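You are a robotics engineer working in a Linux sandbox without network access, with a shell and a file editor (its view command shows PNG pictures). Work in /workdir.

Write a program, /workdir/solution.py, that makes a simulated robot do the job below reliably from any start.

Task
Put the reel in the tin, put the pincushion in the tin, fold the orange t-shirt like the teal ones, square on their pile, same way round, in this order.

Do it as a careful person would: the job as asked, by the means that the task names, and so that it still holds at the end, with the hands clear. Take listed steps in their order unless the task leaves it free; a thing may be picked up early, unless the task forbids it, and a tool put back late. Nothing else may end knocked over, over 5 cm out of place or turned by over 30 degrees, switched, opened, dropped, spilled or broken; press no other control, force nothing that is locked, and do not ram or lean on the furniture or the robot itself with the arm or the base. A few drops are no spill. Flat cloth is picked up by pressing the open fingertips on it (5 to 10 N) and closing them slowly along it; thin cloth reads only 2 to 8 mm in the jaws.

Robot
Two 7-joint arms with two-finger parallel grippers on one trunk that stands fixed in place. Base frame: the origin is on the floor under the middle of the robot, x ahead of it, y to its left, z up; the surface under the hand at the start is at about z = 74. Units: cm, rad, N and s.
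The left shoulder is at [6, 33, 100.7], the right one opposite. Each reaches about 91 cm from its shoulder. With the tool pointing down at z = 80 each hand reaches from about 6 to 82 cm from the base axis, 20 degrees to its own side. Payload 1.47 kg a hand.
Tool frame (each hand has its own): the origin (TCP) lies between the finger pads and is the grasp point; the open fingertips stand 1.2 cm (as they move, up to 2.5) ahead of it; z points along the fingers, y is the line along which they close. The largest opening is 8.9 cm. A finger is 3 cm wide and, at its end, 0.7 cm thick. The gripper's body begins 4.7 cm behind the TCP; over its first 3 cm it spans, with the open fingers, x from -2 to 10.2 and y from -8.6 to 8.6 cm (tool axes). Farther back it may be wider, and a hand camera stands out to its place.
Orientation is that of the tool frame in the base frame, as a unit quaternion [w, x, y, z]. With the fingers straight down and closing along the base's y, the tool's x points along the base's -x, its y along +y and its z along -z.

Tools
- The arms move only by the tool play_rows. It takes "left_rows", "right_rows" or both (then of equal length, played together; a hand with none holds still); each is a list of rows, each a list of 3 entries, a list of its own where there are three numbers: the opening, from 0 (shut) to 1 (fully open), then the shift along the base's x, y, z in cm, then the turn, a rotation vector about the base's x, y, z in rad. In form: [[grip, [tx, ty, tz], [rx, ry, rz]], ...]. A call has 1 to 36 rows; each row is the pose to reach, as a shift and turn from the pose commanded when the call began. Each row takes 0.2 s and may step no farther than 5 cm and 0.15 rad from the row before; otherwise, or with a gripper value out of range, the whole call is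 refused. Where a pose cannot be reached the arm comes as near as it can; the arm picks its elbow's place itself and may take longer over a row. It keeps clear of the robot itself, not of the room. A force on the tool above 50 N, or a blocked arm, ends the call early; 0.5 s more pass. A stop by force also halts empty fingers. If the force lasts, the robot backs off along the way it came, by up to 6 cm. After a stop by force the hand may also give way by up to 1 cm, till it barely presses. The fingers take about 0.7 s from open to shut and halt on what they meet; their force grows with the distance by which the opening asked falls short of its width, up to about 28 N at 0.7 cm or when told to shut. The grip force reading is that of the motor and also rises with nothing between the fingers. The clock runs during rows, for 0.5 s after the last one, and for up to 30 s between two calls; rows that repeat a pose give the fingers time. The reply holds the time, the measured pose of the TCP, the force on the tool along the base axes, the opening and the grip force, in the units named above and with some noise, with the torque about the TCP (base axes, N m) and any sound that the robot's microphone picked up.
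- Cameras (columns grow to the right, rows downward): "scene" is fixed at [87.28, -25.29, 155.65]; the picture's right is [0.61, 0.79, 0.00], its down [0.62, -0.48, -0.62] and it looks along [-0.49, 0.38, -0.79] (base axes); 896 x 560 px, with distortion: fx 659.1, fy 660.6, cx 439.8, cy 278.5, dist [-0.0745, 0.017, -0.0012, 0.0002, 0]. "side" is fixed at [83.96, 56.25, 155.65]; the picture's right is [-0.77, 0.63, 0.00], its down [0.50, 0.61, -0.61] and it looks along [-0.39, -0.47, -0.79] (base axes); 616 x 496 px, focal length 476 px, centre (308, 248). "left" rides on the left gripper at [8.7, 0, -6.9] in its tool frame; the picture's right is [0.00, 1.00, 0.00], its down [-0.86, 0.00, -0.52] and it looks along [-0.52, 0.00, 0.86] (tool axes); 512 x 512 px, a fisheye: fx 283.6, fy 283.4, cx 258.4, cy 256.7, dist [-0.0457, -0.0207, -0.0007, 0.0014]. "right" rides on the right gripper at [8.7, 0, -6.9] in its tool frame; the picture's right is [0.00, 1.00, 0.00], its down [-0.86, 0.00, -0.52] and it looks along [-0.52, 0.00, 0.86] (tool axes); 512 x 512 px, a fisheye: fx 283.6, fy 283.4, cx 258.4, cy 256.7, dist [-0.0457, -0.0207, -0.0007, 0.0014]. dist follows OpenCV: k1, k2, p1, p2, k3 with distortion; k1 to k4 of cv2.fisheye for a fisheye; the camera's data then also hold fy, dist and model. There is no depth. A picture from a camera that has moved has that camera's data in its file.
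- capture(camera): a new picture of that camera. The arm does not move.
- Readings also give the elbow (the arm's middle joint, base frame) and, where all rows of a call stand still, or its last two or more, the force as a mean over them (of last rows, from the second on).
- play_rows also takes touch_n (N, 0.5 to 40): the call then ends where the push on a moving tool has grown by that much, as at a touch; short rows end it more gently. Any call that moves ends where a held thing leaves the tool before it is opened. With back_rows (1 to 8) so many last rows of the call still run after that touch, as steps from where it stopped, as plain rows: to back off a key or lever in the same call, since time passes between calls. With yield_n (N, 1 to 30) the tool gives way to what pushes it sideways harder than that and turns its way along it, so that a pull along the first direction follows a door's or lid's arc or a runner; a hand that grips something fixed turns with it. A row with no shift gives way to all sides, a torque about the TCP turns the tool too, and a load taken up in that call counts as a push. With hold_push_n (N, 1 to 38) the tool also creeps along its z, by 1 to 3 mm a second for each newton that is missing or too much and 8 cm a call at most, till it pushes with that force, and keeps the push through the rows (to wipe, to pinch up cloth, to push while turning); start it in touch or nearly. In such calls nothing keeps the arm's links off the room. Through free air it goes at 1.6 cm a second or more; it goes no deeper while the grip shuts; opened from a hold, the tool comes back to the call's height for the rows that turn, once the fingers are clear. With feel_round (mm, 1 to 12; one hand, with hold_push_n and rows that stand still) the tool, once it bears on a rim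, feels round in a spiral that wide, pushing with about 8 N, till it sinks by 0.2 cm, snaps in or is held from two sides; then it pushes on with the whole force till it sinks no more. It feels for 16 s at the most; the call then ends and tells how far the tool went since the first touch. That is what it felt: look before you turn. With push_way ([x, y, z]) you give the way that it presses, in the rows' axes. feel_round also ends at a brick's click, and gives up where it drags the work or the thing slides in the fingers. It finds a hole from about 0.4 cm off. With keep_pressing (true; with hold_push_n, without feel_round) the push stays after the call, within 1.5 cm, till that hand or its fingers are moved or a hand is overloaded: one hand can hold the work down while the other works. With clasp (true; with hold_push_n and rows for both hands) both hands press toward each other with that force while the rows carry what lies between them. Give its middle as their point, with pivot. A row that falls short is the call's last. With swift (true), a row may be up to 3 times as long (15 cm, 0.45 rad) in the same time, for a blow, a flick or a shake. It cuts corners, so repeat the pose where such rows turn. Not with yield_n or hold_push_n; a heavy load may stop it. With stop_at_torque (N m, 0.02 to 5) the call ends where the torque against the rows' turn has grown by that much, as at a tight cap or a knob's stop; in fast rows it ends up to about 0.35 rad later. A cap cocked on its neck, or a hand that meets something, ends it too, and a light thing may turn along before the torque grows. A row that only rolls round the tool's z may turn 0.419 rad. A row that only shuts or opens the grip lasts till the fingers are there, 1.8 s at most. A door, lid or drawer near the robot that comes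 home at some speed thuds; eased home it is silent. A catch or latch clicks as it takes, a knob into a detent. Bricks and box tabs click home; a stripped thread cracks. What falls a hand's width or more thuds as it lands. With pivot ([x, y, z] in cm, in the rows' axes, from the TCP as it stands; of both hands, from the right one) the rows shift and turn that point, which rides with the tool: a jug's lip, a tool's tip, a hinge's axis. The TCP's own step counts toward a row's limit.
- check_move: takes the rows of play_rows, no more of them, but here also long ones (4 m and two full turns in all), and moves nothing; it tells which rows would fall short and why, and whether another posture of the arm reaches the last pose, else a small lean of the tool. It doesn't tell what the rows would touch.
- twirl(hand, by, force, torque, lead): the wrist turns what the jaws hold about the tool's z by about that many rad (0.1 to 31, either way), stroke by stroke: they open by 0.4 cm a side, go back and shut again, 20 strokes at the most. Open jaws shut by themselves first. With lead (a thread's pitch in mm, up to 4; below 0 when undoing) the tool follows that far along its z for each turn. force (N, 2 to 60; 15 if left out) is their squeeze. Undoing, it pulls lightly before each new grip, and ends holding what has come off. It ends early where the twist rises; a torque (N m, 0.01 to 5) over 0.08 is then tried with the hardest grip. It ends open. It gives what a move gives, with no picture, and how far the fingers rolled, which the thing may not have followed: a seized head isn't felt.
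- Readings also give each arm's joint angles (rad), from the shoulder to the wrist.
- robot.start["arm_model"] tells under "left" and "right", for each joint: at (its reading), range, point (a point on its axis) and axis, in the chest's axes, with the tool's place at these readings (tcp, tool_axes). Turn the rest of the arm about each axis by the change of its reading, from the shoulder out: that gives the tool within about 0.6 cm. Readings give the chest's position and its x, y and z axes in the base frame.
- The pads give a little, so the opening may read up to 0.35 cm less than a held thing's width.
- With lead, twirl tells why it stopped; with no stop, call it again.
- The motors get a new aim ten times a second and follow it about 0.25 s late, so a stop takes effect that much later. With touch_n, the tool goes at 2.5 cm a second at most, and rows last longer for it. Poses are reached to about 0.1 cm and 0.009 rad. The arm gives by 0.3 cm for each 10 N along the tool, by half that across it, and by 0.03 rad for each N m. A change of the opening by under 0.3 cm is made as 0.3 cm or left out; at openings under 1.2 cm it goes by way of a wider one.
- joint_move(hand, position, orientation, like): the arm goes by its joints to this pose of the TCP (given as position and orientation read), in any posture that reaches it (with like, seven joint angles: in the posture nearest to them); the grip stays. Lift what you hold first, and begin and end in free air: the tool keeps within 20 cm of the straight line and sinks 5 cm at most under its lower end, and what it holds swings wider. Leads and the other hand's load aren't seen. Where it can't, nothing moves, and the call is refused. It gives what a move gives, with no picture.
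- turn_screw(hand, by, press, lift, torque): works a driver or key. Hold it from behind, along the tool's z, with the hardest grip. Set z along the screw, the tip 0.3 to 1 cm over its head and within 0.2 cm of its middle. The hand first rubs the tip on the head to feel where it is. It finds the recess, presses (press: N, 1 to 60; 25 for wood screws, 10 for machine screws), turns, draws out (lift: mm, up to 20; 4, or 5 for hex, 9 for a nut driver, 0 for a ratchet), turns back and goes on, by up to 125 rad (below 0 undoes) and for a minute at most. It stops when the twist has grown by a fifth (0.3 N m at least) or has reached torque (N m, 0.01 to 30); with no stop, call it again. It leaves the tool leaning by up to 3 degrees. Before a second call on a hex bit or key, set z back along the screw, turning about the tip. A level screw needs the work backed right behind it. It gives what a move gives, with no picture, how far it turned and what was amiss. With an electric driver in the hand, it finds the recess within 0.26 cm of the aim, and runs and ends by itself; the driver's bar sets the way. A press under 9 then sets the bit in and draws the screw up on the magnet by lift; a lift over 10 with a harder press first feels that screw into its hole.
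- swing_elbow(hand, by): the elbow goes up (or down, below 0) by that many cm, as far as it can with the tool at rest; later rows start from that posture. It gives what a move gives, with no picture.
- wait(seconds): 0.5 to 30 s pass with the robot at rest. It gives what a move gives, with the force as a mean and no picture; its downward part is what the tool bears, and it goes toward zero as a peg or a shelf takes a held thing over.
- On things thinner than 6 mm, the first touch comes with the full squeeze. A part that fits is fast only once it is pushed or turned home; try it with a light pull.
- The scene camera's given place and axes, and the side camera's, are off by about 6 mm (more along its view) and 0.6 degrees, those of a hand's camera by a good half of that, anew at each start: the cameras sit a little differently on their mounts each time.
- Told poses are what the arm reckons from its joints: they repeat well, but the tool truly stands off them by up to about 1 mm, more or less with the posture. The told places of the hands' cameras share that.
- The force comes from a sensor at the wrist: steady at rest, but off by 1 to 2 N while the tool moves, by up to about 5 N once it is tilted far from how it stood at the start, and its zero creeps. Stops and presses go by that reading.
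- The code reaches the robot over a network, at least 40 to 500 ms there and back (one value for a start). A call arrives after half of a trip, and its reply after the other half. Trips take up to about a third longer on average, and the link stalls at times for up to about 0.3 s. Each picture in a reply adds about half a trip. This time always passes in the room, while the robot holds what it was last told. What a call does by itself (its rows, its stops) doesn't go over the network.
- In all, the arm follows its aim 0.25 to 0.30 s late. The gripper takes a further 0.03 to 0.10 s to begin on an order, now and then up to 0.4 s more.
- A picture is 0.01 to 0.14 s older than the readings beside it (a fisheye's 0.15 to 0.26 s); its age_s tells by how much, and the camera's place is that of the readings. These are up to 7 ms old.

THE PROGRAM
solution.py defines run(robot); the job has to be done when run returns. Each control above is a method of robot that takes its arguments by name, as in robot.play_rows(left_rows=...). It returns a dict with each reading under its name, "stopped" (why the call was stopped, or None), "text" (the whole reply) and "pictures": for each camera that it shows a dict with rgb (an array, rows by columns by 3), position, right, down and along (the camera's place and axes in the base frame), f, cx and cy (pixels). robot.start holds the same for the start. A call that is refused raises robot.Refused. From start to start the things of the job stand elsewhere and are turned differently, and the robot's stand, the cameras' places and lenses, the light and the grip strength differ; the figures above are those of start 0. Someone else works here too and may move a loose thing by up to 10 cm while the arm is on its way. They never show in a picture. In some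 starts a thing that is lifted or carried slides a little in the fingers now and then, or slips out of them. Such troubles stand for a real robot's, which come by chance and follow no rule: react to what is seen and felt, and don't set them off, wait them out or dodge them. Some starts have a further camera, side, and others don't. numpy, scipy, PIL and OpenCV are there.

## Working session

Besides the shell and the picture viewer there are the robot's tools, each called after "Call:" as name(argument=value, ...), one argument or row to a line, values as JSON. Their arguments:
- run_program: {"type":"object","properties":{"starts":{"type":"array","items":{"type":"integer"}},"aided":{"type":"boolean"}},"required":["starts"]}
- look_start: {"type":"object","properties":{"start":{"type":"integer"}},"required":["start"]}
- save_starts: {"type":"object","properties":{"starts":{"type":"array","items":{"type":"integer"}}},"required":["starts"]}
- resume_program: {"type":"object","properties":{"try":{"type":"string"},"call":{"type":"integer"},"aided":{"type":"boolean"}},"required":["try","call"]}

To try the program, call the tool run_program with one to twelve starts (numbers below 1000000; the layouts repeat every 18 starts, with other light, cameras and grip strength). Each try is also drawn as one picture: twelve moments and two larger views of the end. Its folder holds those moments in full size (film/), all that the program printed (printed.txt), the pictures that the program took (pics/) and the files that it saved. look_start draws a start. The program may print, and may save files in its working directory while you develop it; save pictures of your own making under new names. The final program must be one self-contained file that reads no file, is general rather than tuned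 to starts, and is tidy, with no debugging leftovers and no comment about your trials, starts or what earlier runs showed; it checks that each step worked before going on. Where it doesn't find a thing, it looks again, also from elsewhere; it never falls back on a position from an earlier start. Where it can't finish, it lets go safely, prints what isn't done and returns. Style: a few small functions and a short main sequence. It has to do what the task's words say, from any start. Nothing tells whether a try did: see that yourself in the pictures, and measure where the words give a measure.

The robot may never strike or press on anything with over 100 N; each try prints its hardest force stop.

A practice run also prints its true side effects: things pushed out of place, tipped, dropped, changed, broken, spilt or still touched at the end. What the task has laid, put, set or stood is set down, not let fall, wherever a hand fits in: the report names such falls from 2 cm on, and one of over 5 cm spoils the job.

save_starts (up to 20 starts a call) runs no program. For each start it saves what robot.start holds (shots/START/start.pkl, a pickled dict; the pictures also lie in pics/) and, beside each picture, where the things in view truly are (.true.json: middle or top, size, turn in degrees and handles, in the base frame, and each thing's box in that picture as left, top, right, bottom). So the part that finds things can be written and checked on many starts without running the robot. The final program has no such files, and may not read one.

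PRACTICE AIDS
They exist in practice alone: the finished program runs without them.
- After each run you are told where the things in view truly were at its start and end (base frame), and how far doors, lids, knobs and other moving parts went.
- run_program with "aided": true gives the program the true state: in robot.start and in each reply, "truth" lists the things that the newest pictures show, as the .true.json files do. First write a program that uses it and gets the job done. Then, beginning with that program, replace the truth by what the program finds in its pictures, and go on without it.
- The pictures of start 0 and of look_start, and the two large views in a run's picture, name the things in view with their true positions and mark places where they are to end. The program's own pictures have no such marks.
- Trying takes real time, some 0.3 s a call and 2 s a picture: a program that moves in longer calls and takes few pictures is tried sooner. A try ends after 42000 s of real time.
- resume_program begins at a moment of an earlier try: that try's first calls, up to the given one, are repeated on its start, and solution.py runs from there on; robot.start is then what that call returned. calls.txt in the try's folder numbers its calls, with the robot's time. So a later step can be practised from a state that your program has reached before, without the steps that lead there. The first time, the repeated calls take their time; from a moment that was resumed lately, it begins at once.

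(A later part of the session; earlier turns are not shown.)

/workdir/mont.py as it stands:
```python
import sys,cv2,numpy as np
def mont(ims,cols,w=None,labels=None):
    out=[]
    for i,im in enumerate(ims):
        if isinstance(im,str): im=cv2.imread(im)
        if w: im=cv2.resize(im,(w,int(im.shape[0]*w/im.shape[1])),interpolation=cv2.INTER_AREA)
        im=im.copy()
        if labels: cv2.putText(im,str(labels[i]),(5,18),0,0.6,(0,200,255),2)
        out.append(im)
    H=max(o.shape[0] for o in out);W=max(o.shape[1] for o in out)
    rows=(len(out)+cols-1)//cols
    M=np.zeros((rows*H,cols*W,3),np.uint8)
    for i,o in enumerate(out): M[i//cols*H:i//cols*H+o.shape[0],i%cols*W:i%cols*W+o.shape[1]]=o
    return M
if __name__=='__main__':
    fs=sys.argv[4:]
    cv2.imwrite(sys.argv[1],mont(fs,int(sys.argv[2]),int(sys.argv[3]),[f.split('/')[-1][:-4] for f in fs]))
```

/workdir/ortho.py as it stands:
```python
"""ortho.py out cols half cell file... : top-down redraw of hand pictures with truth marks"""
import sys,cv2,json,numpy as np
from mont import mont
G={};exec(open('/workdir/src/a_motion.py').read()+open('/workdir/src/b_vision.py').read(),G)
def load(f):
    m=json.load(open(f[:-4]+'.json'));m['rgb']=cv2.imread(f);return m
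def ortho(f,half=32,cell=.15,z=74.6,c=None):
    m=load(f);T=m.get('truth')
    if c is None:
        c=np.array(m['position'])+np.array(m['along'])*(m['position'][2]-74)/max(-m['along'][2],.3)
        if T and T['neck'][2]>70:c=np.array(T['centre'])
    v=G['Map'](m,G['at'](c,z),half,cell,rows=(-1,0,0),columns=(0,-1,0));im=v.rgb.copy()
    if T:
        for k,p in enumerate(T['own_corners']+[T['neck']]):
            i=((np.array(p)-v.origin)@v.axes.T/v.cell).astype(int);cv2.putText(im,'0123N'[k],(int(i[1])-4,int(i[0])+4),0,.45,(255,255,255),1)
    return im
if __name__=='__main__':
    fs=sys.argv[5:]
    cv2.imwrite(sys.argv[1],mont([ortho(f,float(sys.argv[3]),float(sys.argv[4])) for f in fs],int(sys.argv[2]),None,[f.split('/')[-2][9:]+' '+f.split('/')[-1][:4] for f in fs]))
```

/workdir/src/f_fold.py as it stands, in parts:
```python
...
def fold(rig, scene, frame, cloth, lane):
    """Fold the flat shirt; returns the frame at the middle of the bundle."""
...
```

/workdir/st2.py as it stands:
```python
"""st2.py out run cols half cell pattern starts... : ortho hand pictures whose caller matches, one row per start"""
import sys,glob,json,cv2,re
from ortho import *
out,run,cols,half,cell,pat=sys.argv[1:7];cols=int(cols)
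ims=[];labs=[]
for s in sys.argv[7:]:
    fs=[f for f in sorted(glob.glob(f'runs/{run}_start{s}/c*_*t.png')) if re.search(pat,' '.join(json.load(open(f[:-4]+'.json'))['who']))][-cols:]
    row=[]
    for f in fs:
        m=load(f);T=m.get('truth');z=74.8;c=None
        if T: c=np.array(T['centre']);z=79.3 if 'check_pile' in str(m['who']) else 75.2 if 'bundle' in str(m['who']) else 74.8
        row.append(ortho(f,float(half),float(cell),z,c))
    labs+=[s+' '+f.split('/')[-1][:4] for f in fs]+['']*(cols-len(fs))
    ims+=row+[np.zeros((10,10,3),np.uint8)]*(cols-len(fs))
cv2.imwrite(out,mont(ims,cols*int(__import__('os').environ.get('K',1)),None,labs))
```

```bash
cd /workdir
for s in 0 1 3 5 6 7 15 2 11 9 16 8; do echo "== $s"; grep '^M' runs/014_start$s/log.txt | awk '/M side/{exit} {print}' | grep -v 'M var\|M lanes\|tin slid\|M grip True' | cut -c3-110 | head -12; grep '^M bundle' runs/014_start$s/log.txt | head -1 | cut -c3-200; done
```

```text
== 0
flap ('left', 1) [70.0,-15.4,75.0] o 0.52 S3 [69.7,-14.8,74.4]
tip [56.5,11.1,91.3] S2,h1 [[57.1,11.0,90.4],[62.2,7.2,89.9]]
other True 0.44 0.24
hem t141 31.8
flat t166 True (s-1.4 d39.6 a-179) [[1.3,-14.4],[1.1,15.5],[34.6,24.7],[35.0,-21.8],[41.7,0.4]] z76.3
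bundle t249 (s-2.3 d34.2 a-2) [20.9,21.9] [10.0,10.9,12.0] [10.0,11.2,12.3] [[8.1,7.9],[7.6,-12.7],[-8.4,0.9],[-0.3,-2.7],[7.7,-2.7]] z78.4
== 1
flap ('left', 1) [65.1,-2.5,75.0] o 0.59 S3 [65.0,-1.9,74.4]
tip [55.3,10.3,91.0] S2,h1 [[55.0,10.6,90.2],[64.4,8.5,89.7]]
other True 0.48 0.31
hem t119 31.4
flat t140 True (s0.3 d39.6 a-178) [[0.8,-15.0],[1.1,14.6],[36.6,20.5],[34.6,-23.8],[41.3,0.1]] z76.3
bundle t207 (s-0.9 d35.8 a-7) [20.8,23.1] [10.3,11.4,12.3] [10.1,12.2,13.0] [[8.9,9.1],[8.0,-12.8],[-10.4,-3.7],[-4.3,1.2],[6.7,-1.4]] z78.7
== 3
flap ('left', 1) [74.4,12.3,75.0] o 0.61 S3 [74.2,13.4,74.3]
tip [57.9,7.9,88.7] S2,h1 [[57.4,9.1,89.5],[68.8,12.6,90.1]]
other True 0.53 0.34
hem t136 30.6
flat t163 True (s30.7 d33.6 a-180) [[1.0,-15.4],[0.6,14.5],[34.6,22.8],[34.9,-22.2],[34.2,-0.1]] z76.1
slide (s30.7 d29.6 a-180) (s30.7 d37.0 a-180)
bundle t234 (s23.3 d23.8 a7) [21.2,18.7] [9.0,9.4,9.9] [9.0,9.6,9.7] [[8.1,11.2],[9.9,-6.9],[-2.9,2.5],[-2.5,1.4],[6.7,1.5]] z78.0
== 5
flap ('left', 1) [84.6,8.4,75.0] o 0.45 S3 [84.1,8.6,74.1]
tip [56.0,11.2,92.7] S2,h1 [[55.6,11.1,92.7],[62.5,7.3,92.5]]
other True 0.4 0.28
hem t144 31.3
flat t169 True (s9.4 d39.6 a-180) [[0.7,-15.4],[0.4,14.4],[33.0,24.2],[33.6,-22.4],[41.4,0.3]] z76.2
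bundle t237 (s5.1 d27.3 a-2) [22.1,21.5] [10.6,11.0,10.8] [10.1,11.0,10.8] [[9.7,5.1],[11.1,-8.2],[-7.8,1.1],[-5.3,8.1],[7.4,-0.6]] z78.5
== 6
flap ('left', 1) [73.8,-16.5,75.0] o 0.49 S3 [74.0,-16.5,74.4]
tip [52.0,9.6,92.3] S2,h1 [[52.5,10.9,92.2],[60.7,6.7,92.3]]
other True 0.46 0.46
hem t161 31.3
flat t187 True (s-3.9 d39.6 a-178) [[0.7,-14.1],[1.4,15.0],[31.1,22.1],[32.5,-19.8],[42.0,0.4]] z77.1
bundle t257 (s-3.9 d32.5 a-4) [21.5,21.8] [9.9,11.0,11.7] [10.0,10.5,11.6] [[9.2,8.6],[9.9,-10.8],[-7.8,-1.0],[-3.3,-3.6],[6.2,-4.2]] z78.9
== 7
flap ('left', 1) [69.9,1.8,75.0] o 0.53 S3 [69.5,2.0,74.6]
tip [56.2,8.4,89.2] S2,h1 [[56.3,10.4,88.9],[67.5,11.2,88.9]]
other True 0.48 0.36
hem t130 31.3
flat t155 True (s16.6 d39.5 a180) [[1.1,-15.1],[1.5,15.1],[34.7,24.4],[31.7,-16.6],[41.7,0.6]] z76.2
bundle t214 (s15.3 d28.5 a-1) [19.9,21.9] [9.7,10.0,11.2] [10.1,10.5,11.8] [[5.7,12.6],[5.5,-12.9],[-6.8,-8.0],[-0.9,4.7],[7.1,-3.4]] z79.2
== 15
flap ('left', 1) [82.8,-1.0,75.0] o 0.47 S3 [81.7,-0.7,74.1]
tip [53.5,9.5,91.8] S2,h1 [[53.5,11.3,90.5],[63.7,7.1,91.8]]
other True 0.43 0.37
hem t158 31.5
flat t183 True (s6.6 d39.9 a-179) [[1.2,-15.6],[1.9,13.9],[34.8,24.6],[30.7,-18.4],[41.9,0.4]] z76.3
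bundle t256 (s2.9 d31.9 a-6) [21.8,22.7] [10.7,11.4,11.7] [10.9,11.5,12.1] [[8.9,7.3],[8.8,-10.1],[-9.7,-1.6],[-2.6,1.5],[6.6,-2.4]] z78.0
== 2
flap ('right', -1) [59.3,-50.9,75.0] o 0.72 S3 [59.1,-50.9,74.2]
flap ('left', -1) [46.4,-31.0,75.0] o 0.51 S3 [47.5,-31.5,74.1]
tip [64.4,10.1,87.2] S2,h1 [[64.6,9.8,87.2],[69.1,16.1,87.9]]
other True 0.51 0.29
hem t210 30.8
flat t242 True (s40.3 d25.6 a-91) [[0.9,-13.3],[0.3,15.2],[33.1,18.9],[34.8,-15.7],[39.6,0.5]] z77.5
bundle t315 (s29.1 d13.9 a91) [21.3,23.4] [11.5,11.8,12.0] [10.3,12.4,12.3] [[10.2,8.3],[10.4,-11.2],[-6.6,-4.0],[-2.0,-2.3],[7.1,-5.4]] z80.6
== 11
flap ('right', -1) [54.7,-56.5,75.0] o 0.65 S3 [54.8,-56.3,74.1]
flap ('left', -1) [43.7,-34.4,75.0] o 0.53 S3 [43.9,-34.7,74.2]
tip [63.1,9.0,89.1] S2,h1 [[62.7,8.7,89.1],[69.4,15.4,89.1]]
other True 0.53 0.28
hem t187 30.7
flat t216 True (s41.4 d26.5 a-90) [[1.0,-13.4],[1.1,14.3],[32.5,16.0],[35.4,-14.6],[42.4,-1.6]] z78.2
bundle t286 (s30.6 d15.6 a95) [21.2,24.0] [11.2,12.1,12.5] [11.4,12.2,12.7] [[10.1,11.7],[9.7,-10.8],[-6.8,-5.9],[-3.9,-1.7],[5.1,-1.6]] z79.1
== 9
flap ('right', -1) [78.0,-23.2,75.0] o 0.8 S3 [77.6,-22.7,74.4]
flap ('left', 1) [52.3,-6.3,75.0] o 0.77 S3 [51.8,-6.4,74.6]
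tip [61.0,8.1,91.1] S2,h1 [[61.6,7.2,90.8],[68.8,15.3,91.2]]
other True 0.73 0.28
hem t186 31.1
flat t212 True (s-6.9 d39.7 a-179) [[1.1,-13.4],[1.4,15.0],[34.4,24.7],[33.6,-21.0],[42.3,0.4]] z76.3
== 16
flap ('right', -1) [79.4,-23.0,75.0] o 0.61 S3 [79.1,-22.5,74.2]
flap ('left', 1) [52.5,-4.0,75.0] o 0.67 S3 [51.6,-4.3,74.2]
tip None S2,h1 [[63.0,6.8,96.5],[64.2,14.4,95.4]]
tip None S2,h1 [[62.7,6.8,96.5],[64.1,14.4,95.4]]
tip None S2,h1 [[62.8,6.8,96.5],[64.1,14.4,95.4]]
tip None S2,h1 [[62.8,6.8,96.5],[64.1,14.4,95.4]]
other False 0.63 8.88
flap ('left', 1) [54.9,-12.0,75.0] o 0.84 S3 [50.2,-14.5,76.3]
tip [58.0,11.8,97.8] S2,h1 [[67.2,16.1,96.2],[60.1,17.4,119.2]]
other True 0.76 0.32
hem t212 22.3
flat t235 False (s-10.5 d36.8 a163) [[15.6,-7.9],[12.0,-13.3],[17.3,10.0],[13.2,6.9],[6.4,13.0]] z79.4
== 8
flap ('left', 1) [88.2,18.3,75.0] o 0.44 S3 [87.3,18.7,74.1]
tip [56.1,11.2,91.9] S2,h1 [[56.0,11.3,91.4],[64.2,8.9,91.4]]
other True 0.4 0.24
hem t126 31.2
```

```bash
cd /workdir; python3 - <<'E'
import json,glob,cv2,numpy as np
from mont import mont
from ortho import ortho
ims=[];labs=[]
for s in (16,9):
    n=0
    for f in sorted(glob.glob(f'runs/014_start{s}/c*.json')):
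        m=json.load(open(f));w=' '.join(m['who']);p=f[:-5]+'.png'
        if 'find_flap' in w and n<6: ims.append(ortho(p,30,.17));labs.append(f'{s} '+f[-14:-5]);n+=1;print(f,m['truth'] and m['truth']['own_corners'])
        elif 'lowest_tip' in w and n<4: ims.append(cv2.resize(cv2.imread(p),(353,353)));labs.append(f'{s} '+f[-14:-5]);n+=1
cv2.imwrite('view/m.png',mont(ims,4,None,labs))
E
grep -n 'take_flap\|pass_flap\|take_other' runs/014_start16/log.txt | head -12 | cut -c1-260
```

```text
runs/014_start16/c058_right.json [[72.5, -18.0, 74.1], [67.7, -13.3, 74.1], [64.7, -10.3, 74.5], [78.9, -23.2, 74.1]]
runs/014_start16/c064_right.json [[67.6, -7.6, 74.2], [74.1, 2.4, 74.1], [86.9, -1.1, 74.7], [52.5, -5.6, 74.6]]
runs/014_start16/c066_right.json [[67.6, -7.6, 74.2], [74.1, 2.4, 74.1], [86.9, -1.1, 74.7], [52.5, -5.6, 74.6]]
runs/014_start16/c094_right.json [[47.0, -14.5, 74.2], [53.7, -16.8, 74.1], [51.4, -25.3, 74.1], [49.7, -15.3, 76.5]]
runs/014_start16/c096_left.json [[47.0, -14.5, 74.2], [53.7, -16.8, 74.1], [51.4, -25.3, 74.1], [49.7, -15.3, 76.5]]
runs/014_start9/c058_right.json [[71.1, -18.0, 74.1], [66.8, -12.9, 74.1], [64.0, -9.7, 74.5], [77.1, -23.8, 74.1]]
runs/014_start9/c064_right.json [[66.8, -11.1, 74.7], [81.3, 2.4, 74.2], [86.4, -2.8, 74.9], [51.9, -7.2, 74.4]]
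runs/014_start9/c066_right.json [[66.8, -11.1, 74.7], [81.3, 2.4, 74.2], [86.4, -2.8, 74.9], [51.9, -7.2, 74.4]]
runs/014_start9/c068_left.json [[66.8, -11.1, 74.7], [81.3, 2.4, 74.2], [86.4, -2.8, 74.9], [51.9, -7.2, 74.4]]
runs/014_start9/c070_right.json [[66.8, -11.1, 74.7], [81.3, 2.4, 74.2], [86.4, -2.8, 74.9], [51.9, -7.2, 74.4]]
runs/014_start9/c072_right.json [[66.8, -11.1, 74.7], [81.3, 2.4, 74.2], [86.4, -2.8, 74.9], [51.9, -7.2, 74.4]]
63:#59 play_ 19 ['take_flap:934', 'take_sleeve:958'] t=83.5 r=305 R[79.8,-23.2,82.6] F[0.4,0.2,-0.5] o=5.48 e=-30 q=[0.1,1.1,0.3,0.8,-0.4,1.1,-2.2]
64:#60 play_ 4 ['take_flap:935', 'take_sleeve:958'] t=90.1 r=638 R[80.0,-23.3,77.0] F[-0.5,-0.2,2.7] o=0.61 e=-30 q=[0.1,1.2,0.3,0.8,-0.4,1.0,-2.2]
66:#61 play_ 36 ['pass_flap:949', 'take_sleeve:964'] t=98.0 r=1007 R[55.2,-4.8,84.1] F[0.2,0.0,-0.2] o=0.61 e=-25 q=[0.4,0.5,0.1,1.8,-0.1,0.9,0.6]
67:#62 play_ 5 ['pass_flap:949', 'take_sleeve:964'] t=100.0 r=1068 R[50.2,-4.8,85.2] F[0.1,-0.4,-0.4] o=4.96 e=-26 q=[0.5,0.3,0.1,2.0,-0.1,0.8,0.6]
72:#67 play_ 36 ['take_flap:934', 'take_sleeve:958'] t=111.4 r=1098 L[51.3,-2.5,90.2] F[-0.3,-0.2,0.1] o=5.65 e=24 q=[0.5,0.4,0.2,1.7,-0.1,1.0,-2.2] R[37.0,-44.0,119.9] F[0.3,0.0,-0.1] o=8.88 e=-34 q=[-0.1,-0.4,-0.2,1.8,-0.1,1.8,0.1]
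73:#68 play_ 3 ['take_flap:934', 'take_sleeve:958'] t=112.6 r=1103 L[51.9,-4.1,82.7] F[0.0,0.2,0.5] o=5.65 e=22 q=[0.5,0.6,0.2,1.7,-0.2,0.9,-2.2] R[37.0,-44.0,119.9] F[0.5,-0.1,0.0] o=8.88 e=-34 q=[-0.1,-0.4,-0.2,1.8,-0.1,1.8,0.1]
74:#69 play_ 4 ['take_flap:935', 'take_sleeve:958'] t=115.6 r=1197 L[51.8,-4.0,76.7] F[-0.2,-0.4,0.6] o=0.67 e=22 q=[0.5,0.7,0.2,1.7,-0.2,0.8,-2.2]
76:#70 play_ 36 ['take_other_sleeve:1006', 'open_by_sleeves:1024'] t=123.4 r=1600 L[56.3,13.1,127.3] F[0.1,-0.4,-0.7] o=0.63 e=29 q=[0.4,0.2,-0.1,1.1,0.0,1.6,1.3] R[46.6,-12.7,98.2] F[0.5,-0.3,-1.3] o=8.88 e=-36 q=[0.5,-0.4,0.0,2.8,0.1,-0.1,-0.1]
77:#71 play_ 10 ['take_other_sleeve:1006', 'open_by_sleeves:1024'] t=126.0 r=1725 L[59.0,16.9,131.0] F[0.1,-0.5,-0.6] o=0.63 e=29 q=[0.4,0.2,-0.2,0.9,0.0,1.6,2.3] R[49.3,-3.8,92.0] F[0.4,-0.5,-1.2] o=8.88 e=-28 q=[0.7,0.1,-0.1,2.7,-0.0,-0.7,0.0]
78:#72 play_ 2 ['lowest_tip:991', 'take_other_sleeve:1011'] t=127.0 r=1767 R[51.2,-4.2,92.0] F[0.0,-0.6,-0.5] o=8.88 e=-28 q=[0.5,0.2,-0.1,2.6,-0.4,-0.7,0.2]
79:#73 pic c073_right ['lowest_tip:992', 'take_other_sleeve:1011'] [[[55.6, 15.7, 108.0], [63.7, 14.3, 95.4], [62.2, 6.7, 96.5], [59.8, 16.5, 128.7]], [54.1, 14.5, 116.1], 0.13, 134.0]
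80:#74 play_ 4 ['lowest_tip:991', 'take_other_sleeve:1011'] t=128.5 r=1843 R[45.2,8.5,92.0] F[0.2,-1.0,-0.8] o=8.88 e=-23 q=[0.9,0.3,0.0,2.5,0.3,-0.6,-0.1]
```

View /workdir/view/m.png

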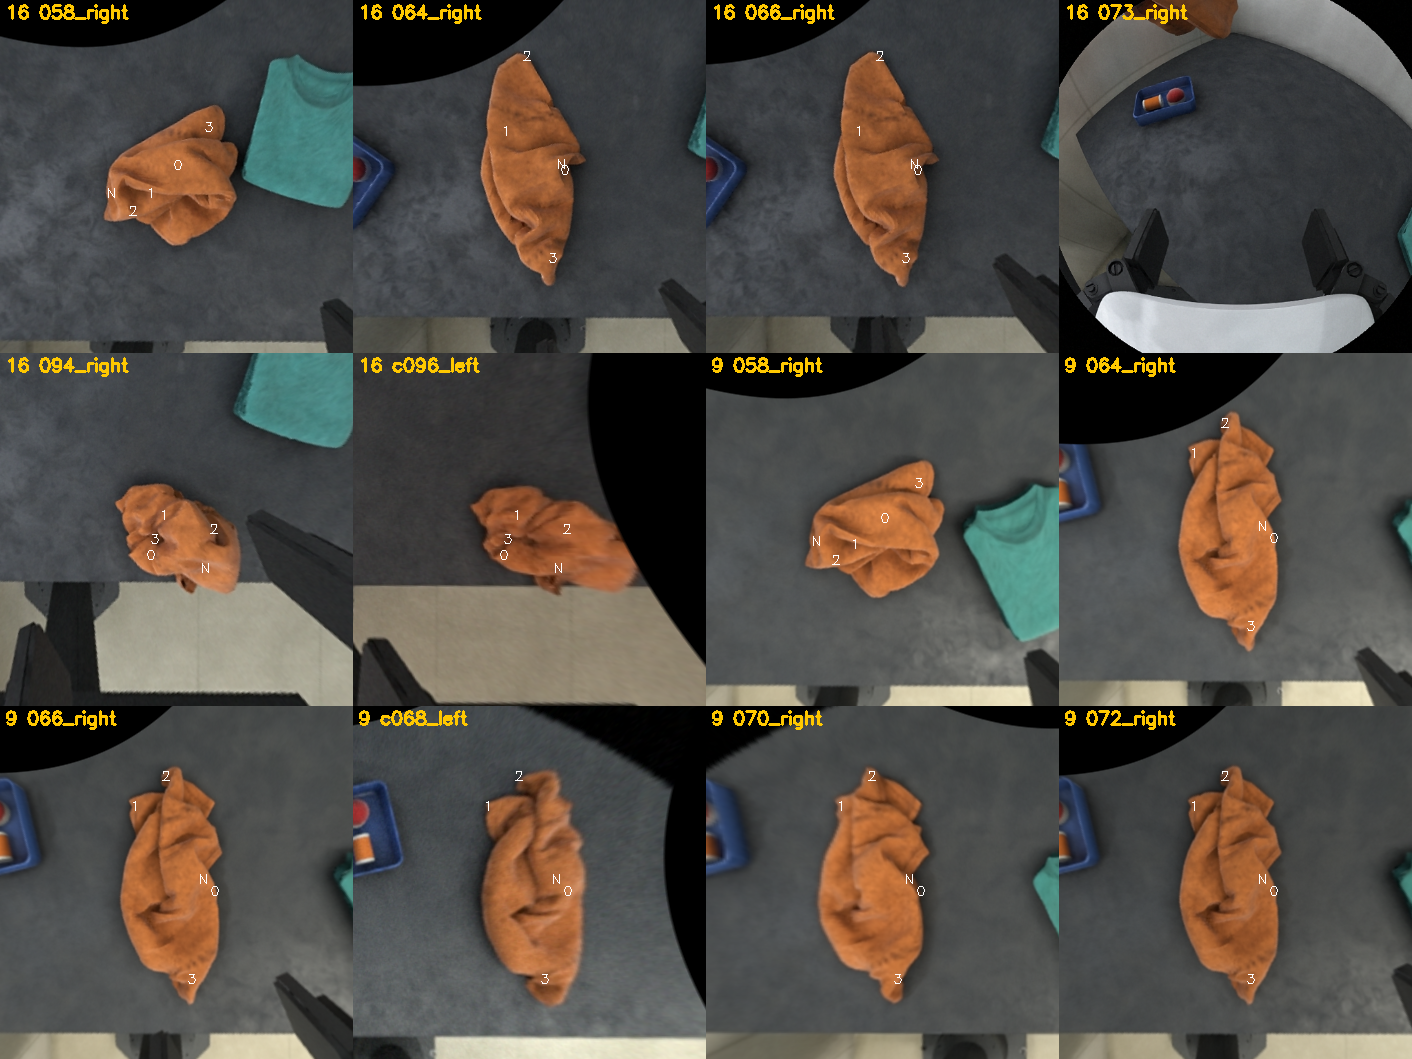

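```bash
cd /workdir; python3 - <<'E'
import json,glob,cv2,numpy as np,pickle
from mont import mont
from ortho import *
L=pickle.load(open('layouts.pkl','rb'))
ims=[];labs=[]
for s in (3,8,7,5,15,2,11,0):
    for f in sorted(glob.glob(f'runs/014_start{s}/c*t.json')):
        m=json.load(open(f));w=' '.join(m['who'])
        if 'fold_shirt' in w:
            o=L[s];l=G['across'](o['inward']);c=G['at'](o['pile'][0],74)
            v=G['Map'](load(f[:-5]+'.png'),c,45,.25,rows=-o['inward'],columns=-l);im=v.rgb.copy();im[~v.seen]//=2
            for k in range(0,50,10): cv2.line(im,(180+k*4,175),(180+k*4,185),(0,0,255),1)
            ims.append(im);labs.append(str(s));break
cv2.imwrite('view/m.png',mont(ims,4,None,labs))
E
cat fake.py | head -80; grep '^M' runs/015_start*/log.txt | cut -c1-170
```

```text
"""offline stand-in: DLS IK, synthetic pictures of flat polygons"""
import numpy as np, pickle, cv2, copy
from scipy.spatial.transform import Rotation as Rot
import kin
LIM=np.array(kin.M['left']['range'])
def ik(h,q,p,R,iters=12):
    q=np.array(q,float)
    for i in range(iters):
        t,A,pts,ax=kin.fk(h,q)
        e=np.r_[(p-t)/100,.3*Rot.from_matrix(R@A.T).as_rotvec()]
        J=np.r_[np.cross(ax,(t-pts)/100).T,.3*ax.T]
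        Ji=J.T@np.linalg.inv(J@J.T+2e-4*np.eye(6))
        g=np.zeros(7);g[2]=-.03*q[2]
        near=np.maximum(q-(LIM[:,1]-.4),0)+np.minimum(q-(LIM[:,0]+.4),0);g-=.3*near
        d=Ji@e+(np.eye(7)-Ji@J)@g
        q=np.clip(q+d*min(1,.25/abs(d).max()),LIM[:,0],LIM[:,1])
        if i>2 and np.linalg.norm(e)<5e-4:break
    t,A,pts,ax=kin.fk(h,q)
    return q,np.linalg.norm(t-p),Rot.from_matrix(R@A.T).magnitude()
def seg(a,b,c,d):
    s=np.linspace(0,1,9)[:,None];P=a+(b-a)*s;Q=c+(d-c)*s
    return np.linalg.norm(P[:,None]-Q[None],axis=-1).min()
def links(h,q):
    t,A,pts,ax=kin.fk(h,q);w=t-24.7*A[:,2]-7.6*(pts[6]-pts[5]-((pts[6]-pts[5])@A[:,2])*A[:,2])/7.6
    el=pts[3];f=t-24.7*A[:,2]
    return [(pts[1],el,6),(el,pts[5],5),(pts[5],f,5),(f,t-6*A[:,2],5.5),(t-6*A[:,2],t,2.5),(t-7*A[:,2],t-7*A[:,2]+10*A[:,0],2.5)]
class Fake:
    class Refused(Exception):pass
    def __init__(s,i,verbose=True):
        D=pickle.load(open(f'/workdir/shots/{i}/start.pkl','rb'));s.start=D;s.v=verbose
        s.q={h:np.array(D[h+'_joint angles']) for h in('left','right')};s.g={h:1. for h in s.q};s.t=0;s.held=.3;s.paint=None;s.truth=None;s.bad=[]
        s.cmd={h:kin.fk(h,s.q[h])[:2] for h in s.q}
    def read(s,text=''):
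        r={'clock':s.t,'stopped':None,'text':text,'truth':s.truth,'pictures':{}}
        for h in s.q:
            t,A,pts,ax=kin.fk(h,s.q[h])
            r.update({h+'_position':t.tolist(),h+'_orientation':np.roll(Rot.from_matrix(A).as_quat(),1).tolist(),h+'_opening':max(s.g[h]*8.88,s.held),h+'_contact_force':[0,0,0],h+'_joint angles':s.q[h].tolist(),h+'_elbow':pts[3].tolist(),h+'_finger_force':0})
        return r
    def play_rows(s,left_rows=None,right_rows=None,**o):
        rows={h:r for h,r in(('left',left_rows),('right',right_rows)) if r};n=len(next(iter(rows.values())));assert 1<=n<=36 and all(len(r)==n for r in rows.values())
        base=dict(s.cmd);msg=[];Q={h:[] for h in rows};dmin=(99,);k3=3 if o.get('swift') else 1
        for k in range(n):
            for h,r in rows.items():
                g,d,w=r[k];p=base[h][0]+d;R=Rot.from_rotvec(w).as_matrix()@base[h][1]
                assert np.linalg.norm(p-s.cmd[h][0])<=5.001*k3,'step';assert Rot.from_matrix(R@s.cmd[h][1].T).magnitude()<=.1501*k3,'turn'
                q,ep,er=ik(h,s.q[h],p,R,25);jump=abs(q-s.q[h]).max();s.q[h]=q;s.cmd[h]=(p,R);s.g[h]=g;Q[h].append(q)
                if ep>.5 or er>.04:msg.append(f'{h} short row {k} {ep:.1f} {er:.2f}')
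                if jump>.5:msg.append(f'{h} jump {jump:.1f} row {k}')
            A,B=links('left',s.q['left']),links('right',s.q['right'])
            dmin=min(dmin,min((seg(a,b,c,d)-r1-r2,i,j,k) for i,(a,b,r1) in enumerate(A) for j,(c,d,r2) in enumerate(B)))
        s.t+=.2*n+.5
        if msg and __import__('os').environ.get('Q'): print({h:np.round(Q[h],1) for h in Q})
        for h in rows:
            q=np.array(Q[h])
            if abs(q[:,2]).max()>.8 or q[:,3].max()>2.8 or q[:,5].min()<-1 or abs(q[:,4]).max()>1.5 or abs(q[:,6]).max()>2.7:
                msg.append(f'{h} q3 {abs(q[:,2]).max():.1f} q4 {q[:,3].max():.2f} q5 {abs(q[:,4]).max():.1f} q6 {q[:,5].min():.1f} q7 {abs(q[:,6]).max():.1f}')
        if dmin[0]<1.5:msg.append(f'arms {dmin[0]:.0f} L{dmin[1]} R{dmin[2]} row{dmin[3]}')
        return s.read('\n'.join('!! '+m for m in msg[:2]+msg[2:][-2:]))
    def joint_move(s,hand,position,orientation,like=None):
        R=Rot.from_quat(np.roll(orientation,-1)).as_matrix();s.q[hand]=ik(hand,like,np.array(position),R,50)[0];s.cmd[hand]=(np.array(position),R);s.t+=3;return s.read()
    def swing_elbow(s,hand,by): s.t+=1;return s.read('!! swing')
    def wait(s,seconds): s.t+=seconds;return s.read()
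    def capture(s,camera):
        c=dict(s.start['pictures'][camera])
        if camera in s.q:
            t,A,_,_=kin.fk(camera,s.q[camera]);c.update(position=(t+A@[8.7,0,-6.9]).tolist(),right=(A@[0,1,0]).tolist(),down=(A@[-.857,0,-.515]).tolist(),along=(A@[-.515,0,.857]).tolist())
        im=np.full_like(c['rgb'],70)
        from cam import project
        for P,col in (s.paint() if s.paint else []):
            P=np.array(P,float);P=np.concatenate([np.linspace(a,b,12) for a,b in zip(P,np.roll(P,-1,0))]);u,v=project(c,P);ok=u>-900
            if ok.sum()>2:cv2.fillPoly(im,[np.stack([u,v],1)[ok].round().astype('i4')],col)
        c['rgb']=im;return {'pictures':{camera:c},'truth':s.truth,'text':''}
runs/015_start0/log.txt:M start (s-37.2 d36.1 a34) [('[-0.2,-0.2]', 0), ('[0.6,-1.2]', -3)]
runs/015_start0/log.txt:M force [0.5,0.4,1.0] clear -0.3
runs/015_start0/log.txt:M moved 6 [('[2.7,-0.6]', 10), ('[4.1,-0.8]', 7)]
runs/015_start0/log.txt:M force [0.1,-1.3,1.8] clear -0.3
runs/015_start0/log.txt:M moved 6 [('[0.3,-0.6]', -1), ('[1.0,-1.7]', -3)]
runs/015_start1/log.txt:M start (s-34.5 d35.3 a26) [('[-0.4,0.5]', 0), ('[0.5,-0.5]', -3)]
runs/015_start1/log.txt:M force [1.7,0.3,2.5] clear -0.7
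runs/015_start1/log.txt:M moved 12 [('[0.7,0.5]', -1), ('[1.9,-0.2]', -3)]
runs/015_start1/log.txt:M force [-2.3,-0.5,3.3] clear -0.6
runs/015_start1/log.txt:M moved 12 [('[-0.9,0.3]', -6), ('[0.2,-0.5]', -9)]
runs/015_start16/log.txt:M start (s-38.7 d35.7 a-16) [('[0.1,-0.0]', 0), ('[1.1,-0.9]', -3)]
runs/015_start16/log.txt:M force [0.7,0.6,2.7] clear -0.5
runs/015_start16/log.txt:M moved 9 [('[1.2,0.8]', 2), ('[1.9,0.2]', -1)]
runs/015_start16/log.txt:M force [-0.9,-1.2,2.6] clear -0.6
runs/015_start16/log.txt:M moved 9 [('[0.1,-0.7]', -6), ('[0.9,-1.2]', -9)]
runs/015_start6/log.txt:M start (s-36.6 d36.1 a-11) [('[0.3,-0.8]', 0), ('[1.3,-1.9]', -3)]
runs/015_start6/log.txt:M force [0.4,0.0,3.9] clear -0.7
runs/015_start6/log.txt:M moved 20 [('[0.8,0.1]', 4), ('[1.5,-0.4]', 1)]
runs/015_start6/log.txt:M force [-3.3,-1.4,6.6] clear -0.9
runs/015_start6/log.txt:M moved 20 [('[0.7,-0.4]', 3), ('[1.9,-1.7]', 0)]
```

View /workdir/view/m.png

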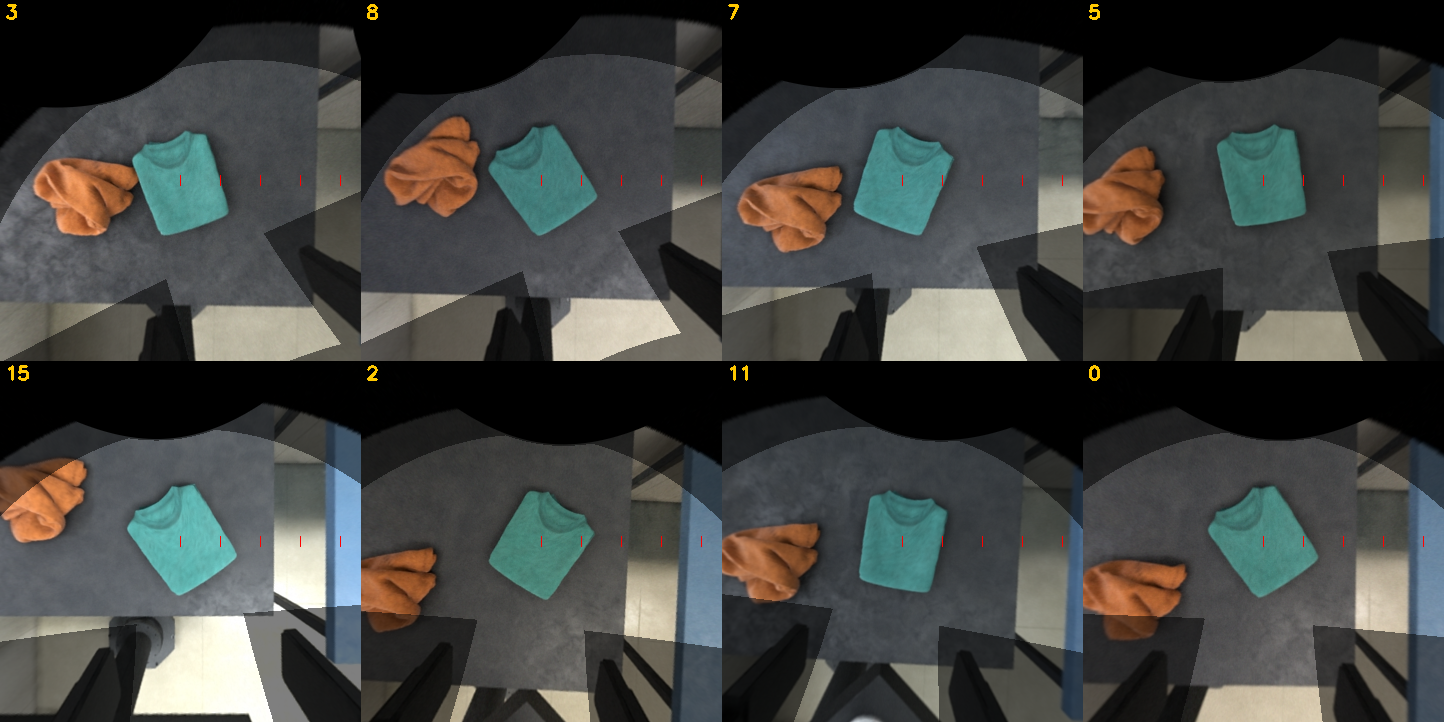

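```bash
cd /workdir; grep -n -A9 '^def arc' old/exp009.py; grep -B4 -A5 'TEXT.*[Ss]top' runs/014_start0/log.txt | grep -A4 -B4 'fold_across' | tail -12 | cut -c1-330; grep -h 'pinch:.*fold_across' runs/014_start{1,5,6,2}/log.txt | sed 's/ e=[^ ]* q=[^ ]*//g' | cut -c1-200; python3 -c "
import json
print(json.load(open('runs/014_start0/c113_right.json'))['truth'])
import glob
f=glob.glob('shots/0/pics/*.true.json')
for g in f:
  for t in json.load(open(g))['things']:
    if 'teal' in t['name']: print(t)
" | cut -c1-900
```

```text
#108 play_ 3 ['pinch:876', 'fold_across:1238'] t=233.4 r=3301 L[45.3,4.0,76.7] F[0.5,-0.5,0.0] o=4.88 e=25 q=[0.5,0.4,0.2,2.2,-0.3,0.5,2.5] R[45.5,-9.8,76.6] F[-0.1,0.2,0.1] o=4.92 e=-28 q=[0.2,0.3,0.3,2.4,-0.3,0.4,2.4]
   TEXT ['stops so far: 1, the hardest at 50 N']
#109 play_ 4 ['pinch:881', 'fold_across:1238'] t=235.1 r=3362 L[47.8,3.7,76.8] F[-1.3,-0.6,7.5] o=0.4 e=25 q=[0.4,0.4,0.2,2.2,-0.3,0.5,2.4] R[48.1,-9.7,76.7] F[-2.0,0.3,6.7] o=0.36 e=-28 q=[0.2,0.4,0.3,2.3,-0.4,0.4,2.4]
   TEXT ['stops so far: 1, the hardest at 50 N']
M grip True [0.4, 0.36]
#110 play_ 18 ['fold_across:1240', 'fold:1257'] t=239.8 r=3544 L[79.7,4.8,78.8] F[0.5,-1.8,0.7] o=0.32 e=24 q=[0.3,1.1,0.1,1.0,-0.2,0.6,2.0] R[79.8,-9.5,78.8] F[0.0,0.1,-0.4] o=0.24 e=-27 q=[0.2,1.1,0.2,1.0,-0.3,0.7,2.0]
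   TEXT ['stops so far: 1, the hardest at 50 N']
#111 play_ 7 ['let_go:894', 'fold_across:1241'] t=242.4 r=3680 L[83.7,4.9,87.8] F[1.0,-1.9,0.3] o=3.24 e=24 q=[0.3,1.1,0.1,0.8,-0.1,0.7,2.0] R[83.8,-9.5,87.8] F[-0.1,0.2,-1.0] o=3.24 e=-27 q=[0.2,1.1,0.2,0.8,-0.3,0.8,2.0]
   TEXT ['stops so far: 1, the hardest at 50 N']
#112 play_ 29 ['look_at_shirt:762', 'see_bundle:1247'] t=249.4 r=3697 L[37.0,36.0,119.9] F[0.7,-0.2,-0.5] o=8.88 e=31 q=[-0.2,-0.5,0.0,1.8,0.0,1.8,-0.0] R[63.5,-5.9,104.0] F[0.1,-0.1,0.1] o=3.24 e=-31 q=[-0.1,0.6,0.8,1.3,-0.4,1.3,0.2]
   TEXT ['stops so far: 1, the hardest at 50 N']
#113 pic c113_right ['look_at_shirt:762', 'see_bundle:1247'] 
#101 play_ 17 ['pinch:874', 'fold_across:1238'] t=190.0 r=3115 L[46.6,5.4,81.6] F[0.0,0.2,0.1] o=4.84 R[46.7,-8.3,81.8] F[-0.4,0.2,0.6] o=4.93
#102 play_ 3 ['pinch:876', 'fold_across:1238'] t=191.2 r=3127 L[46.8,5.3,76.7] F[-0.1,0.3,0.3] o=4.84 R[46.8,-8.2,76.7] F[-0.2,0.7,-0.1] o=4.93
#103 play_ 4 ['pinch:881', 'fold_across:1238'] t=192.6 r=3162 L[49.2,5.3,76.8] F[-1.8,-0.1,7.4] o=0.36 R[49.2,-8.2,76.6] F[-0.7,-0.1,5.4] o=0.28
#108 play_ 16 ['pinch:874', 'fold_across:1238'] t=218.3 r=3098 L[52.1,12.9,81.7] F[0.1,0.0,-0.5] o=4.92 R[50.8,-0.7,81.7] F[0.0,0.4,0.2] o=4.92
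#110 play_ 3 ['pinch:876', 'fold_across:1238'] t=221.7 r=3127 L[52.1,12.9,76.7] F[0.0,0.3,-0.6] o=4.92 R[50.8,-0.6,76.6] F[0.0,0.2,0.3] o=4.92
#111 play_ 4 ['pinch:881', 'fold_across:1238'] t=223.3 r=3161 L[54.5,12.8,76.7] F[-1.7,-0.1,6.5] o=0.4 R[53.3,-0.7,76.6] F[-1.0,0.7,7.0] o=0.25
#109 play_ 17 ['pinch:874', 'fold_across:1238'] t=239.4 r=3718 L[48.2,3.9,81.7] F[0.5,-0.2,-0.4] o=4.83 R[47.5,-9.6,81.6] F[0.2,-0.3,0.0] o=4.9
#110 play_ 3 ['pinch:876', 'fold_across:1238'] t=241.0 r=3738 L[48.3,3.9,76.7] F[0.5,-0.1,0.2] o=4.83 R[47.5,-9.7,76.7] F[0.7,-0.8,2.8] o=4.9
#111 play_ 4 ['pinch:881', 'fold_across:1238'] t=242.7 r=3814 L[50.7,3.7,76.8] F[-1.6,0.1,7.4] o=0.42 R[49.9,-9.7,76.8] F[-0.9,-0.7,7.4] o=0.46
#122 play_ 20 ['pinch:874', 'fold_across:1238'] t=293.1 r=3915 L[39.9,-40.0,81.6] F[0.7,-0.6,-1.6] o=5.09 R[52.5,-49.3,81.8] F[-0.3,0.1,-0.2] o=4.93
#124 play_ 3 ['pinch:876', 'fold_across:1238'] t=297.2 r=3947 L[39.8,-40.1,77.0] F[-0.5,0.2,3.4] o=4.83 R[52.5,-49.3,76.9] F[-1.4,0.1,3.4] o=4.96
#125 play_ 4 ['pinch:881', 'fold_across:1238'] t=299.0 r=3992 L[41.6,-38.0,77.0] F[-0.1,-1.6,3.9] o=0.32 R[54.2,-47.6,77.1] F[-1.3,-1.6,7.6] o=0.45
{'name': 'orange t-shirt', 'centre': [74.0, -2.0, 75.4], 'corners': [[84.7, 9.5, 75.0], [65.0, 7.6, 74.8], [65.6, -10.4, 76.5], [83.1, -14.6, 74.9]], 'top_z': 78.4, 'own_corners': [[84.3, 5.9, 74.6], [83.1, -14.6, 74.9], [67.6, -0.5, 74.5], [75.6, -4.4, 74.5]], 'lies_open': 0.3, 'neck': [83.6, -4.6, 75.5]}
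```

```bash
cd /workdir; grep -m1 -B3 'stops so far' runs/014_start0/log.txt | cut -c1-400; for s in 1 3 5 6 7 15 2 11 9 16 8; do grep -m1 -B1 'stops so far' runs/014_start$s/log.txt | cut -c1-300; done; grep -h -B1 "TEXT.*\(stopped\|blocked\|left the\|slip\)" runs/014_start*/log.txt | grep -v '^--' | sed 's/ e=[^ ]* q=[^ ]*//g' | grep -A1 -v 'TEXT\|pick\|set_down\|slide' | cut -c1-220 | head -20; grep -A8 'def arc' old/*.py lib*.py | head -24
```

```text
#101 play_ 17 ['pinch:874', 'fold_across:1238'] t=213.8 r=3160 L[45.1,3.6,81.8] F[0.7,-0.8,-0.2] o=4.92 e=27 q=[0.5,0.2,0.2,2.2,-0.2,0.6,2.4] R[45.6,-10.1,81.6] F[-0.1,0.4,0.1] o=4.92 e=-30 q=[0.1,0.2,0.4,2.4,-0.2,0.5,2.3]
#102 play_ 3 ['pinch:876', 'fold_across:1238'] t=216.2 r=3192 L[45.1,3.4,76.6] F[0.5,-0.7,-0.1] o=4.92 e=25 q=[0.5,0.4,0.2,2.2,-0.3,0.5,2.5] R[45.5,-10.1,76.6] F[-0.1,-0.2,0.8] o=4.92 e=-29 q=[0.2,0.3,0.3,2.4,-0.4,0.4,2.4]
#103 play_ 4 ['pinch:881', 'fold_across:1238'] t=217.8 r=3236 L[45.7,3.3,76.8] F[0.1,-0.9,3.3] o=0.2 e=25 q=[0.5,0.4,0.2,2.2,-0.3,0.5,2.5] R[45.9,-9.9,76.7] F[-0.2,0.2,0.1] o=2.96 e=-29 q=[0.2,0.3,0.3,2.3,-0.4,0.4,2.3]
   TEXT ['stops so far: 1, the hardest at 50 N', 'stopped in row 4 (right hand): the force on the tool passed its limit at 50 N (the readings are from after the stop); the commanded pose is now the measured one']
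#103 play_ 4 ['pinch:881', 'fold_across:1238'] t=217.8 r=3236 L[45.7,3.3,76.8] F[0.1,-0.9,3.3] o=0.2 R[45.9,-9.9,76.7] F[-0.2,0.2,0.1] o=2.96
   TEXT ['stops so far: 1, the hardest at 50 N', 'stopped in row 4 (right hand): the force on the tool passed its limit at 50 N (the readings are from after the stop); the commanded pose is now the measured one']
--
#91 play_ 6 ['put_down:1337', 'open_by_sleeves:1026'] t=151.4 r=3354 L[48.4,-16.1,78.1] F[0.1,0.0,3.0] o=0.63
   TEXT ["stopped in row 6 (left hand): the force on the tool changed by as much as was asked; the commanded pose now lies on the row's line, as far along as the tool got"]
old/e_fold007.py:def arc(start, end, turn_at, height):
old/e_fold007.py-    """Waypoints that turn a flap over from start to end; turn_at gives the orientation for a place and a share."""
old/e_fold007.py-    way = []
old/e_fold007.py-    for angle in np.radians([35, 70, 105, 140, 180]):
old/e_fold007.py-        share = (1 - np.cos(angle)) / 2
old/e_fold007.py-        p, clearance = start + (end - start) * share, .36 * gap(start, end) * np.sin(angle) + share * height
old/e_fold007.py-        turn = turn_at(at(p, TABLE + clearance + TIPS), share)
old/e_fold007.py-        way.append((tips_at(p, turn, clearance), turn, None))
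old/e_fold007.py-    return way
```

```bash
cd /workdir; python3 st2.py view/m.png 014 6 30 .22 'lay_out|see_strip' 2 11; python3 - <<'E'
import json,glob,cv2,numpy as np
from mont import mont
from ortho import ortho
ims=[];labs=[]
for s in (0,1,3,5,6,7,15,9):
    fs=[f for f in sorted(glob.glob(f'runs/014_start{s}/c*t.json')) if 'look_at_shirt' in json.load(open(f))['who'][0] and 'lay_out' in json.load(open(f))['who'][1]]
    for f in fs[:2]: ims.append(ortho(f[:-5]+'.png',30,.27));labs.append(f'{s}')
a=mont(ims,8,None,labs);b=cv2.imread('view/m.png');w=max(a.shape[1],b.shape[1])
cv2.imwrite('view/m.png',np.vstack([np.pad(x,((0,0),(0,w-x.shape[1]),(0,0))) for x in (b,a)]))
E
grep -h 'lay_by_hem' runs/014_start{2,1}/log.txt | sed 's/ e=[^ ]*//g' | cut -c1-270
```

```text
#93 play_ 17 ['pinch:874', 'lay_by_hem:1059'] t=216.6 r=2529 L[61.7,-24.0,81.5] F[0.9,-0.9,-1.6] o=4.67 q=[0.6,1.1,0.4,1.1,-0.7,0.6,0.5] R[43.6,-47.9,81.2] F[0.0,0.1,0.1] o=4.8 q=[-0.1,0.1,-0.2,2.5,0.0,0.6,0.3]
#94 play_ 3 ['pinch:876', 'lay_by_hem:1059'] t=218.2 r=2562 L[61.7,-24.0,76.9] F[0.8,-0.8,3.3] o=4.72 q=[0.6,1.2,0.4,1.1,-0.7,0.5,0.5] R[43.8,-47.9,76.6] F[-0.8,0.1,4.0] o=4.8 q=[-0.2,0.2,-0.2,2.5,0.1,0.5,0.2]
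#95 play_ 4 ['pinch:881', 'lay_by_hem:1059'] t=220.1 r=2656 L[60.4,-25.7,77.0] F[1.5,0.6,5.8] o=0.4 q=[0.6,1.2,0.4,1.0,-0.7,0.5,0.6] R[45.2,-46.2,76.8] F[-1.6,-1.4,10.5] o=0.4 q=[-0.1,0.2,-0.2,2.5,0.1,0.5,0.3]
#96 play_ 26 ['lay_by_hem:1067', 'lay_out:1120'] t=227.3 r=2970 L[43.3,-38.3,121.2] F[1.4,-1.2,-2.4] o=0.32 q=[0.8,0.6,0.4,1.1,-0.5,0.3,2.1] R[62.6,-58.0,122.1] F[-0.3,0.3,-0.5] o=0.32 q=[-0.2,0.3,-0.3,1.0,0.1,1.4,-1.3]
#97 play_ 16 ['lay_by_hem:1068', 'lay_out:1120'] t=232.4 r=3092 L[68.8,-13.8,77.3] F[0.5,-0.5,-0.7] o=0.32 q=[0.5,1.1,0.3,1.0,-0.4,0.6,1.7] R[87.3,-32.8,77.4] F[-0.2,0.4,0.2] o=0.32 q=[0.1,1.2,-0.1,1.0,0.2,0.4,-0.9]
#98 play_ 5 ['let_go:894', 'lay_by_hem:1069'] t=235.3 r=3129 L[68.9,-13.7,87.2] F[0.8,-0.6,-1.6] o=4.35 q=[0.4,1.0,0.4,1.0,-0.4,0.8,1.6] R[87.3,-32.7,87.2] F[0.0,0.3,-0.7] o=4.45 q=[0.1,1.0,-0.2,1.1,0.2,0.5,-0.9]
#72 play_ 12 ['pinch:874', 'lay_by_hem:1059'] t=122.2 r=1701 L[64.0,16.1,81.3] F[0.0,0.0,0.1] o=4.68 q=[0.4,0.6,-0.1,1.6,0.1,0.9,0.3] R[67.0,-14.3,81.4] F[0.3,0.2,-0.2] o=4.59 q=[-0.0,0.8,0.4,1.4,-0.4,1.0,0.4]
#73 play_ 3 ['pinch:876', 'lay_by_hem:1059'] t=123.4 r=1715 L[64.1,15.9,76.6] F[-0.5,0.0,2.4] o=4.68 q=[0.4,0.7,-0.1,1.6,0.1,0.8,0.3] R[67.0,-14.3,76.5] F[0.7,0.2,1.8] o=4.59 q=[-0.0,0.9,0.4,1.4,-0.4,0.9,0.4]
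#74 play_ 4 ['pinch:881', 'lay_by_hem:1059'] t=124.8 r=1757 L[64.3,13.8,76.7] F[-0.4,1.8,7.9] o=0.31 q=[0.4,0.7,-0.1,1.6,0.1,0.8,0.3] R[66.9,-12.1,76.6] F[0.0,-1.1,6.5] o=0.25 q=[0.0,0.9,0.4,1.4,-0.4,0.9,0.5]
#75 play_ 16 ['lay_by_hem:1067', 'lay_out:1120'] t=128.5 r=1859 L[43.5,12.9,121.9] F[-0.2,0.0,-0.2] o=0.31 q=[0.6,-0.0,-0.1,1.3,-0.0,1.8,0.5] R[43.7,-13.3,121.9] F[0.5,0.1,-0.4] o=0.25 q=[-0.1,-0.0,0.6,1.3,0.0,1.8,0.5]
#76 play_ 16 ['lay_by_hem:1068', 'lay_out:1120'] t=132.5 r=1974 L[79.1,13.4,77.3] F[0.0,0.3,-0.3] o=0.31 q=[0.3,1.1,-0.1,1.0,0.2,0.8,0.2] R[79.3,-13.3,77.4] F[-0.6,0.8,1.1] o=0.25 q=[0.1,1.1,0.4,1.0,-0.4,0.8,0.4]
#77 play_ 5 ['let_go:894', 'lay_by_hem:1069'] t=134.8 r=2092 L[79.0,13.4,86.5] F[-0.1,0.1,0.3] o=4.4 q=[0.3,1.0,-0.1,0.9,0.1,1.0,0.2] R[79.3,-13.3,86.4] F[-0.6,1.0,0.9] o=4.37 q=[0.1,1.0,0.4,1.0,-0.4,1.0,0.4]
```

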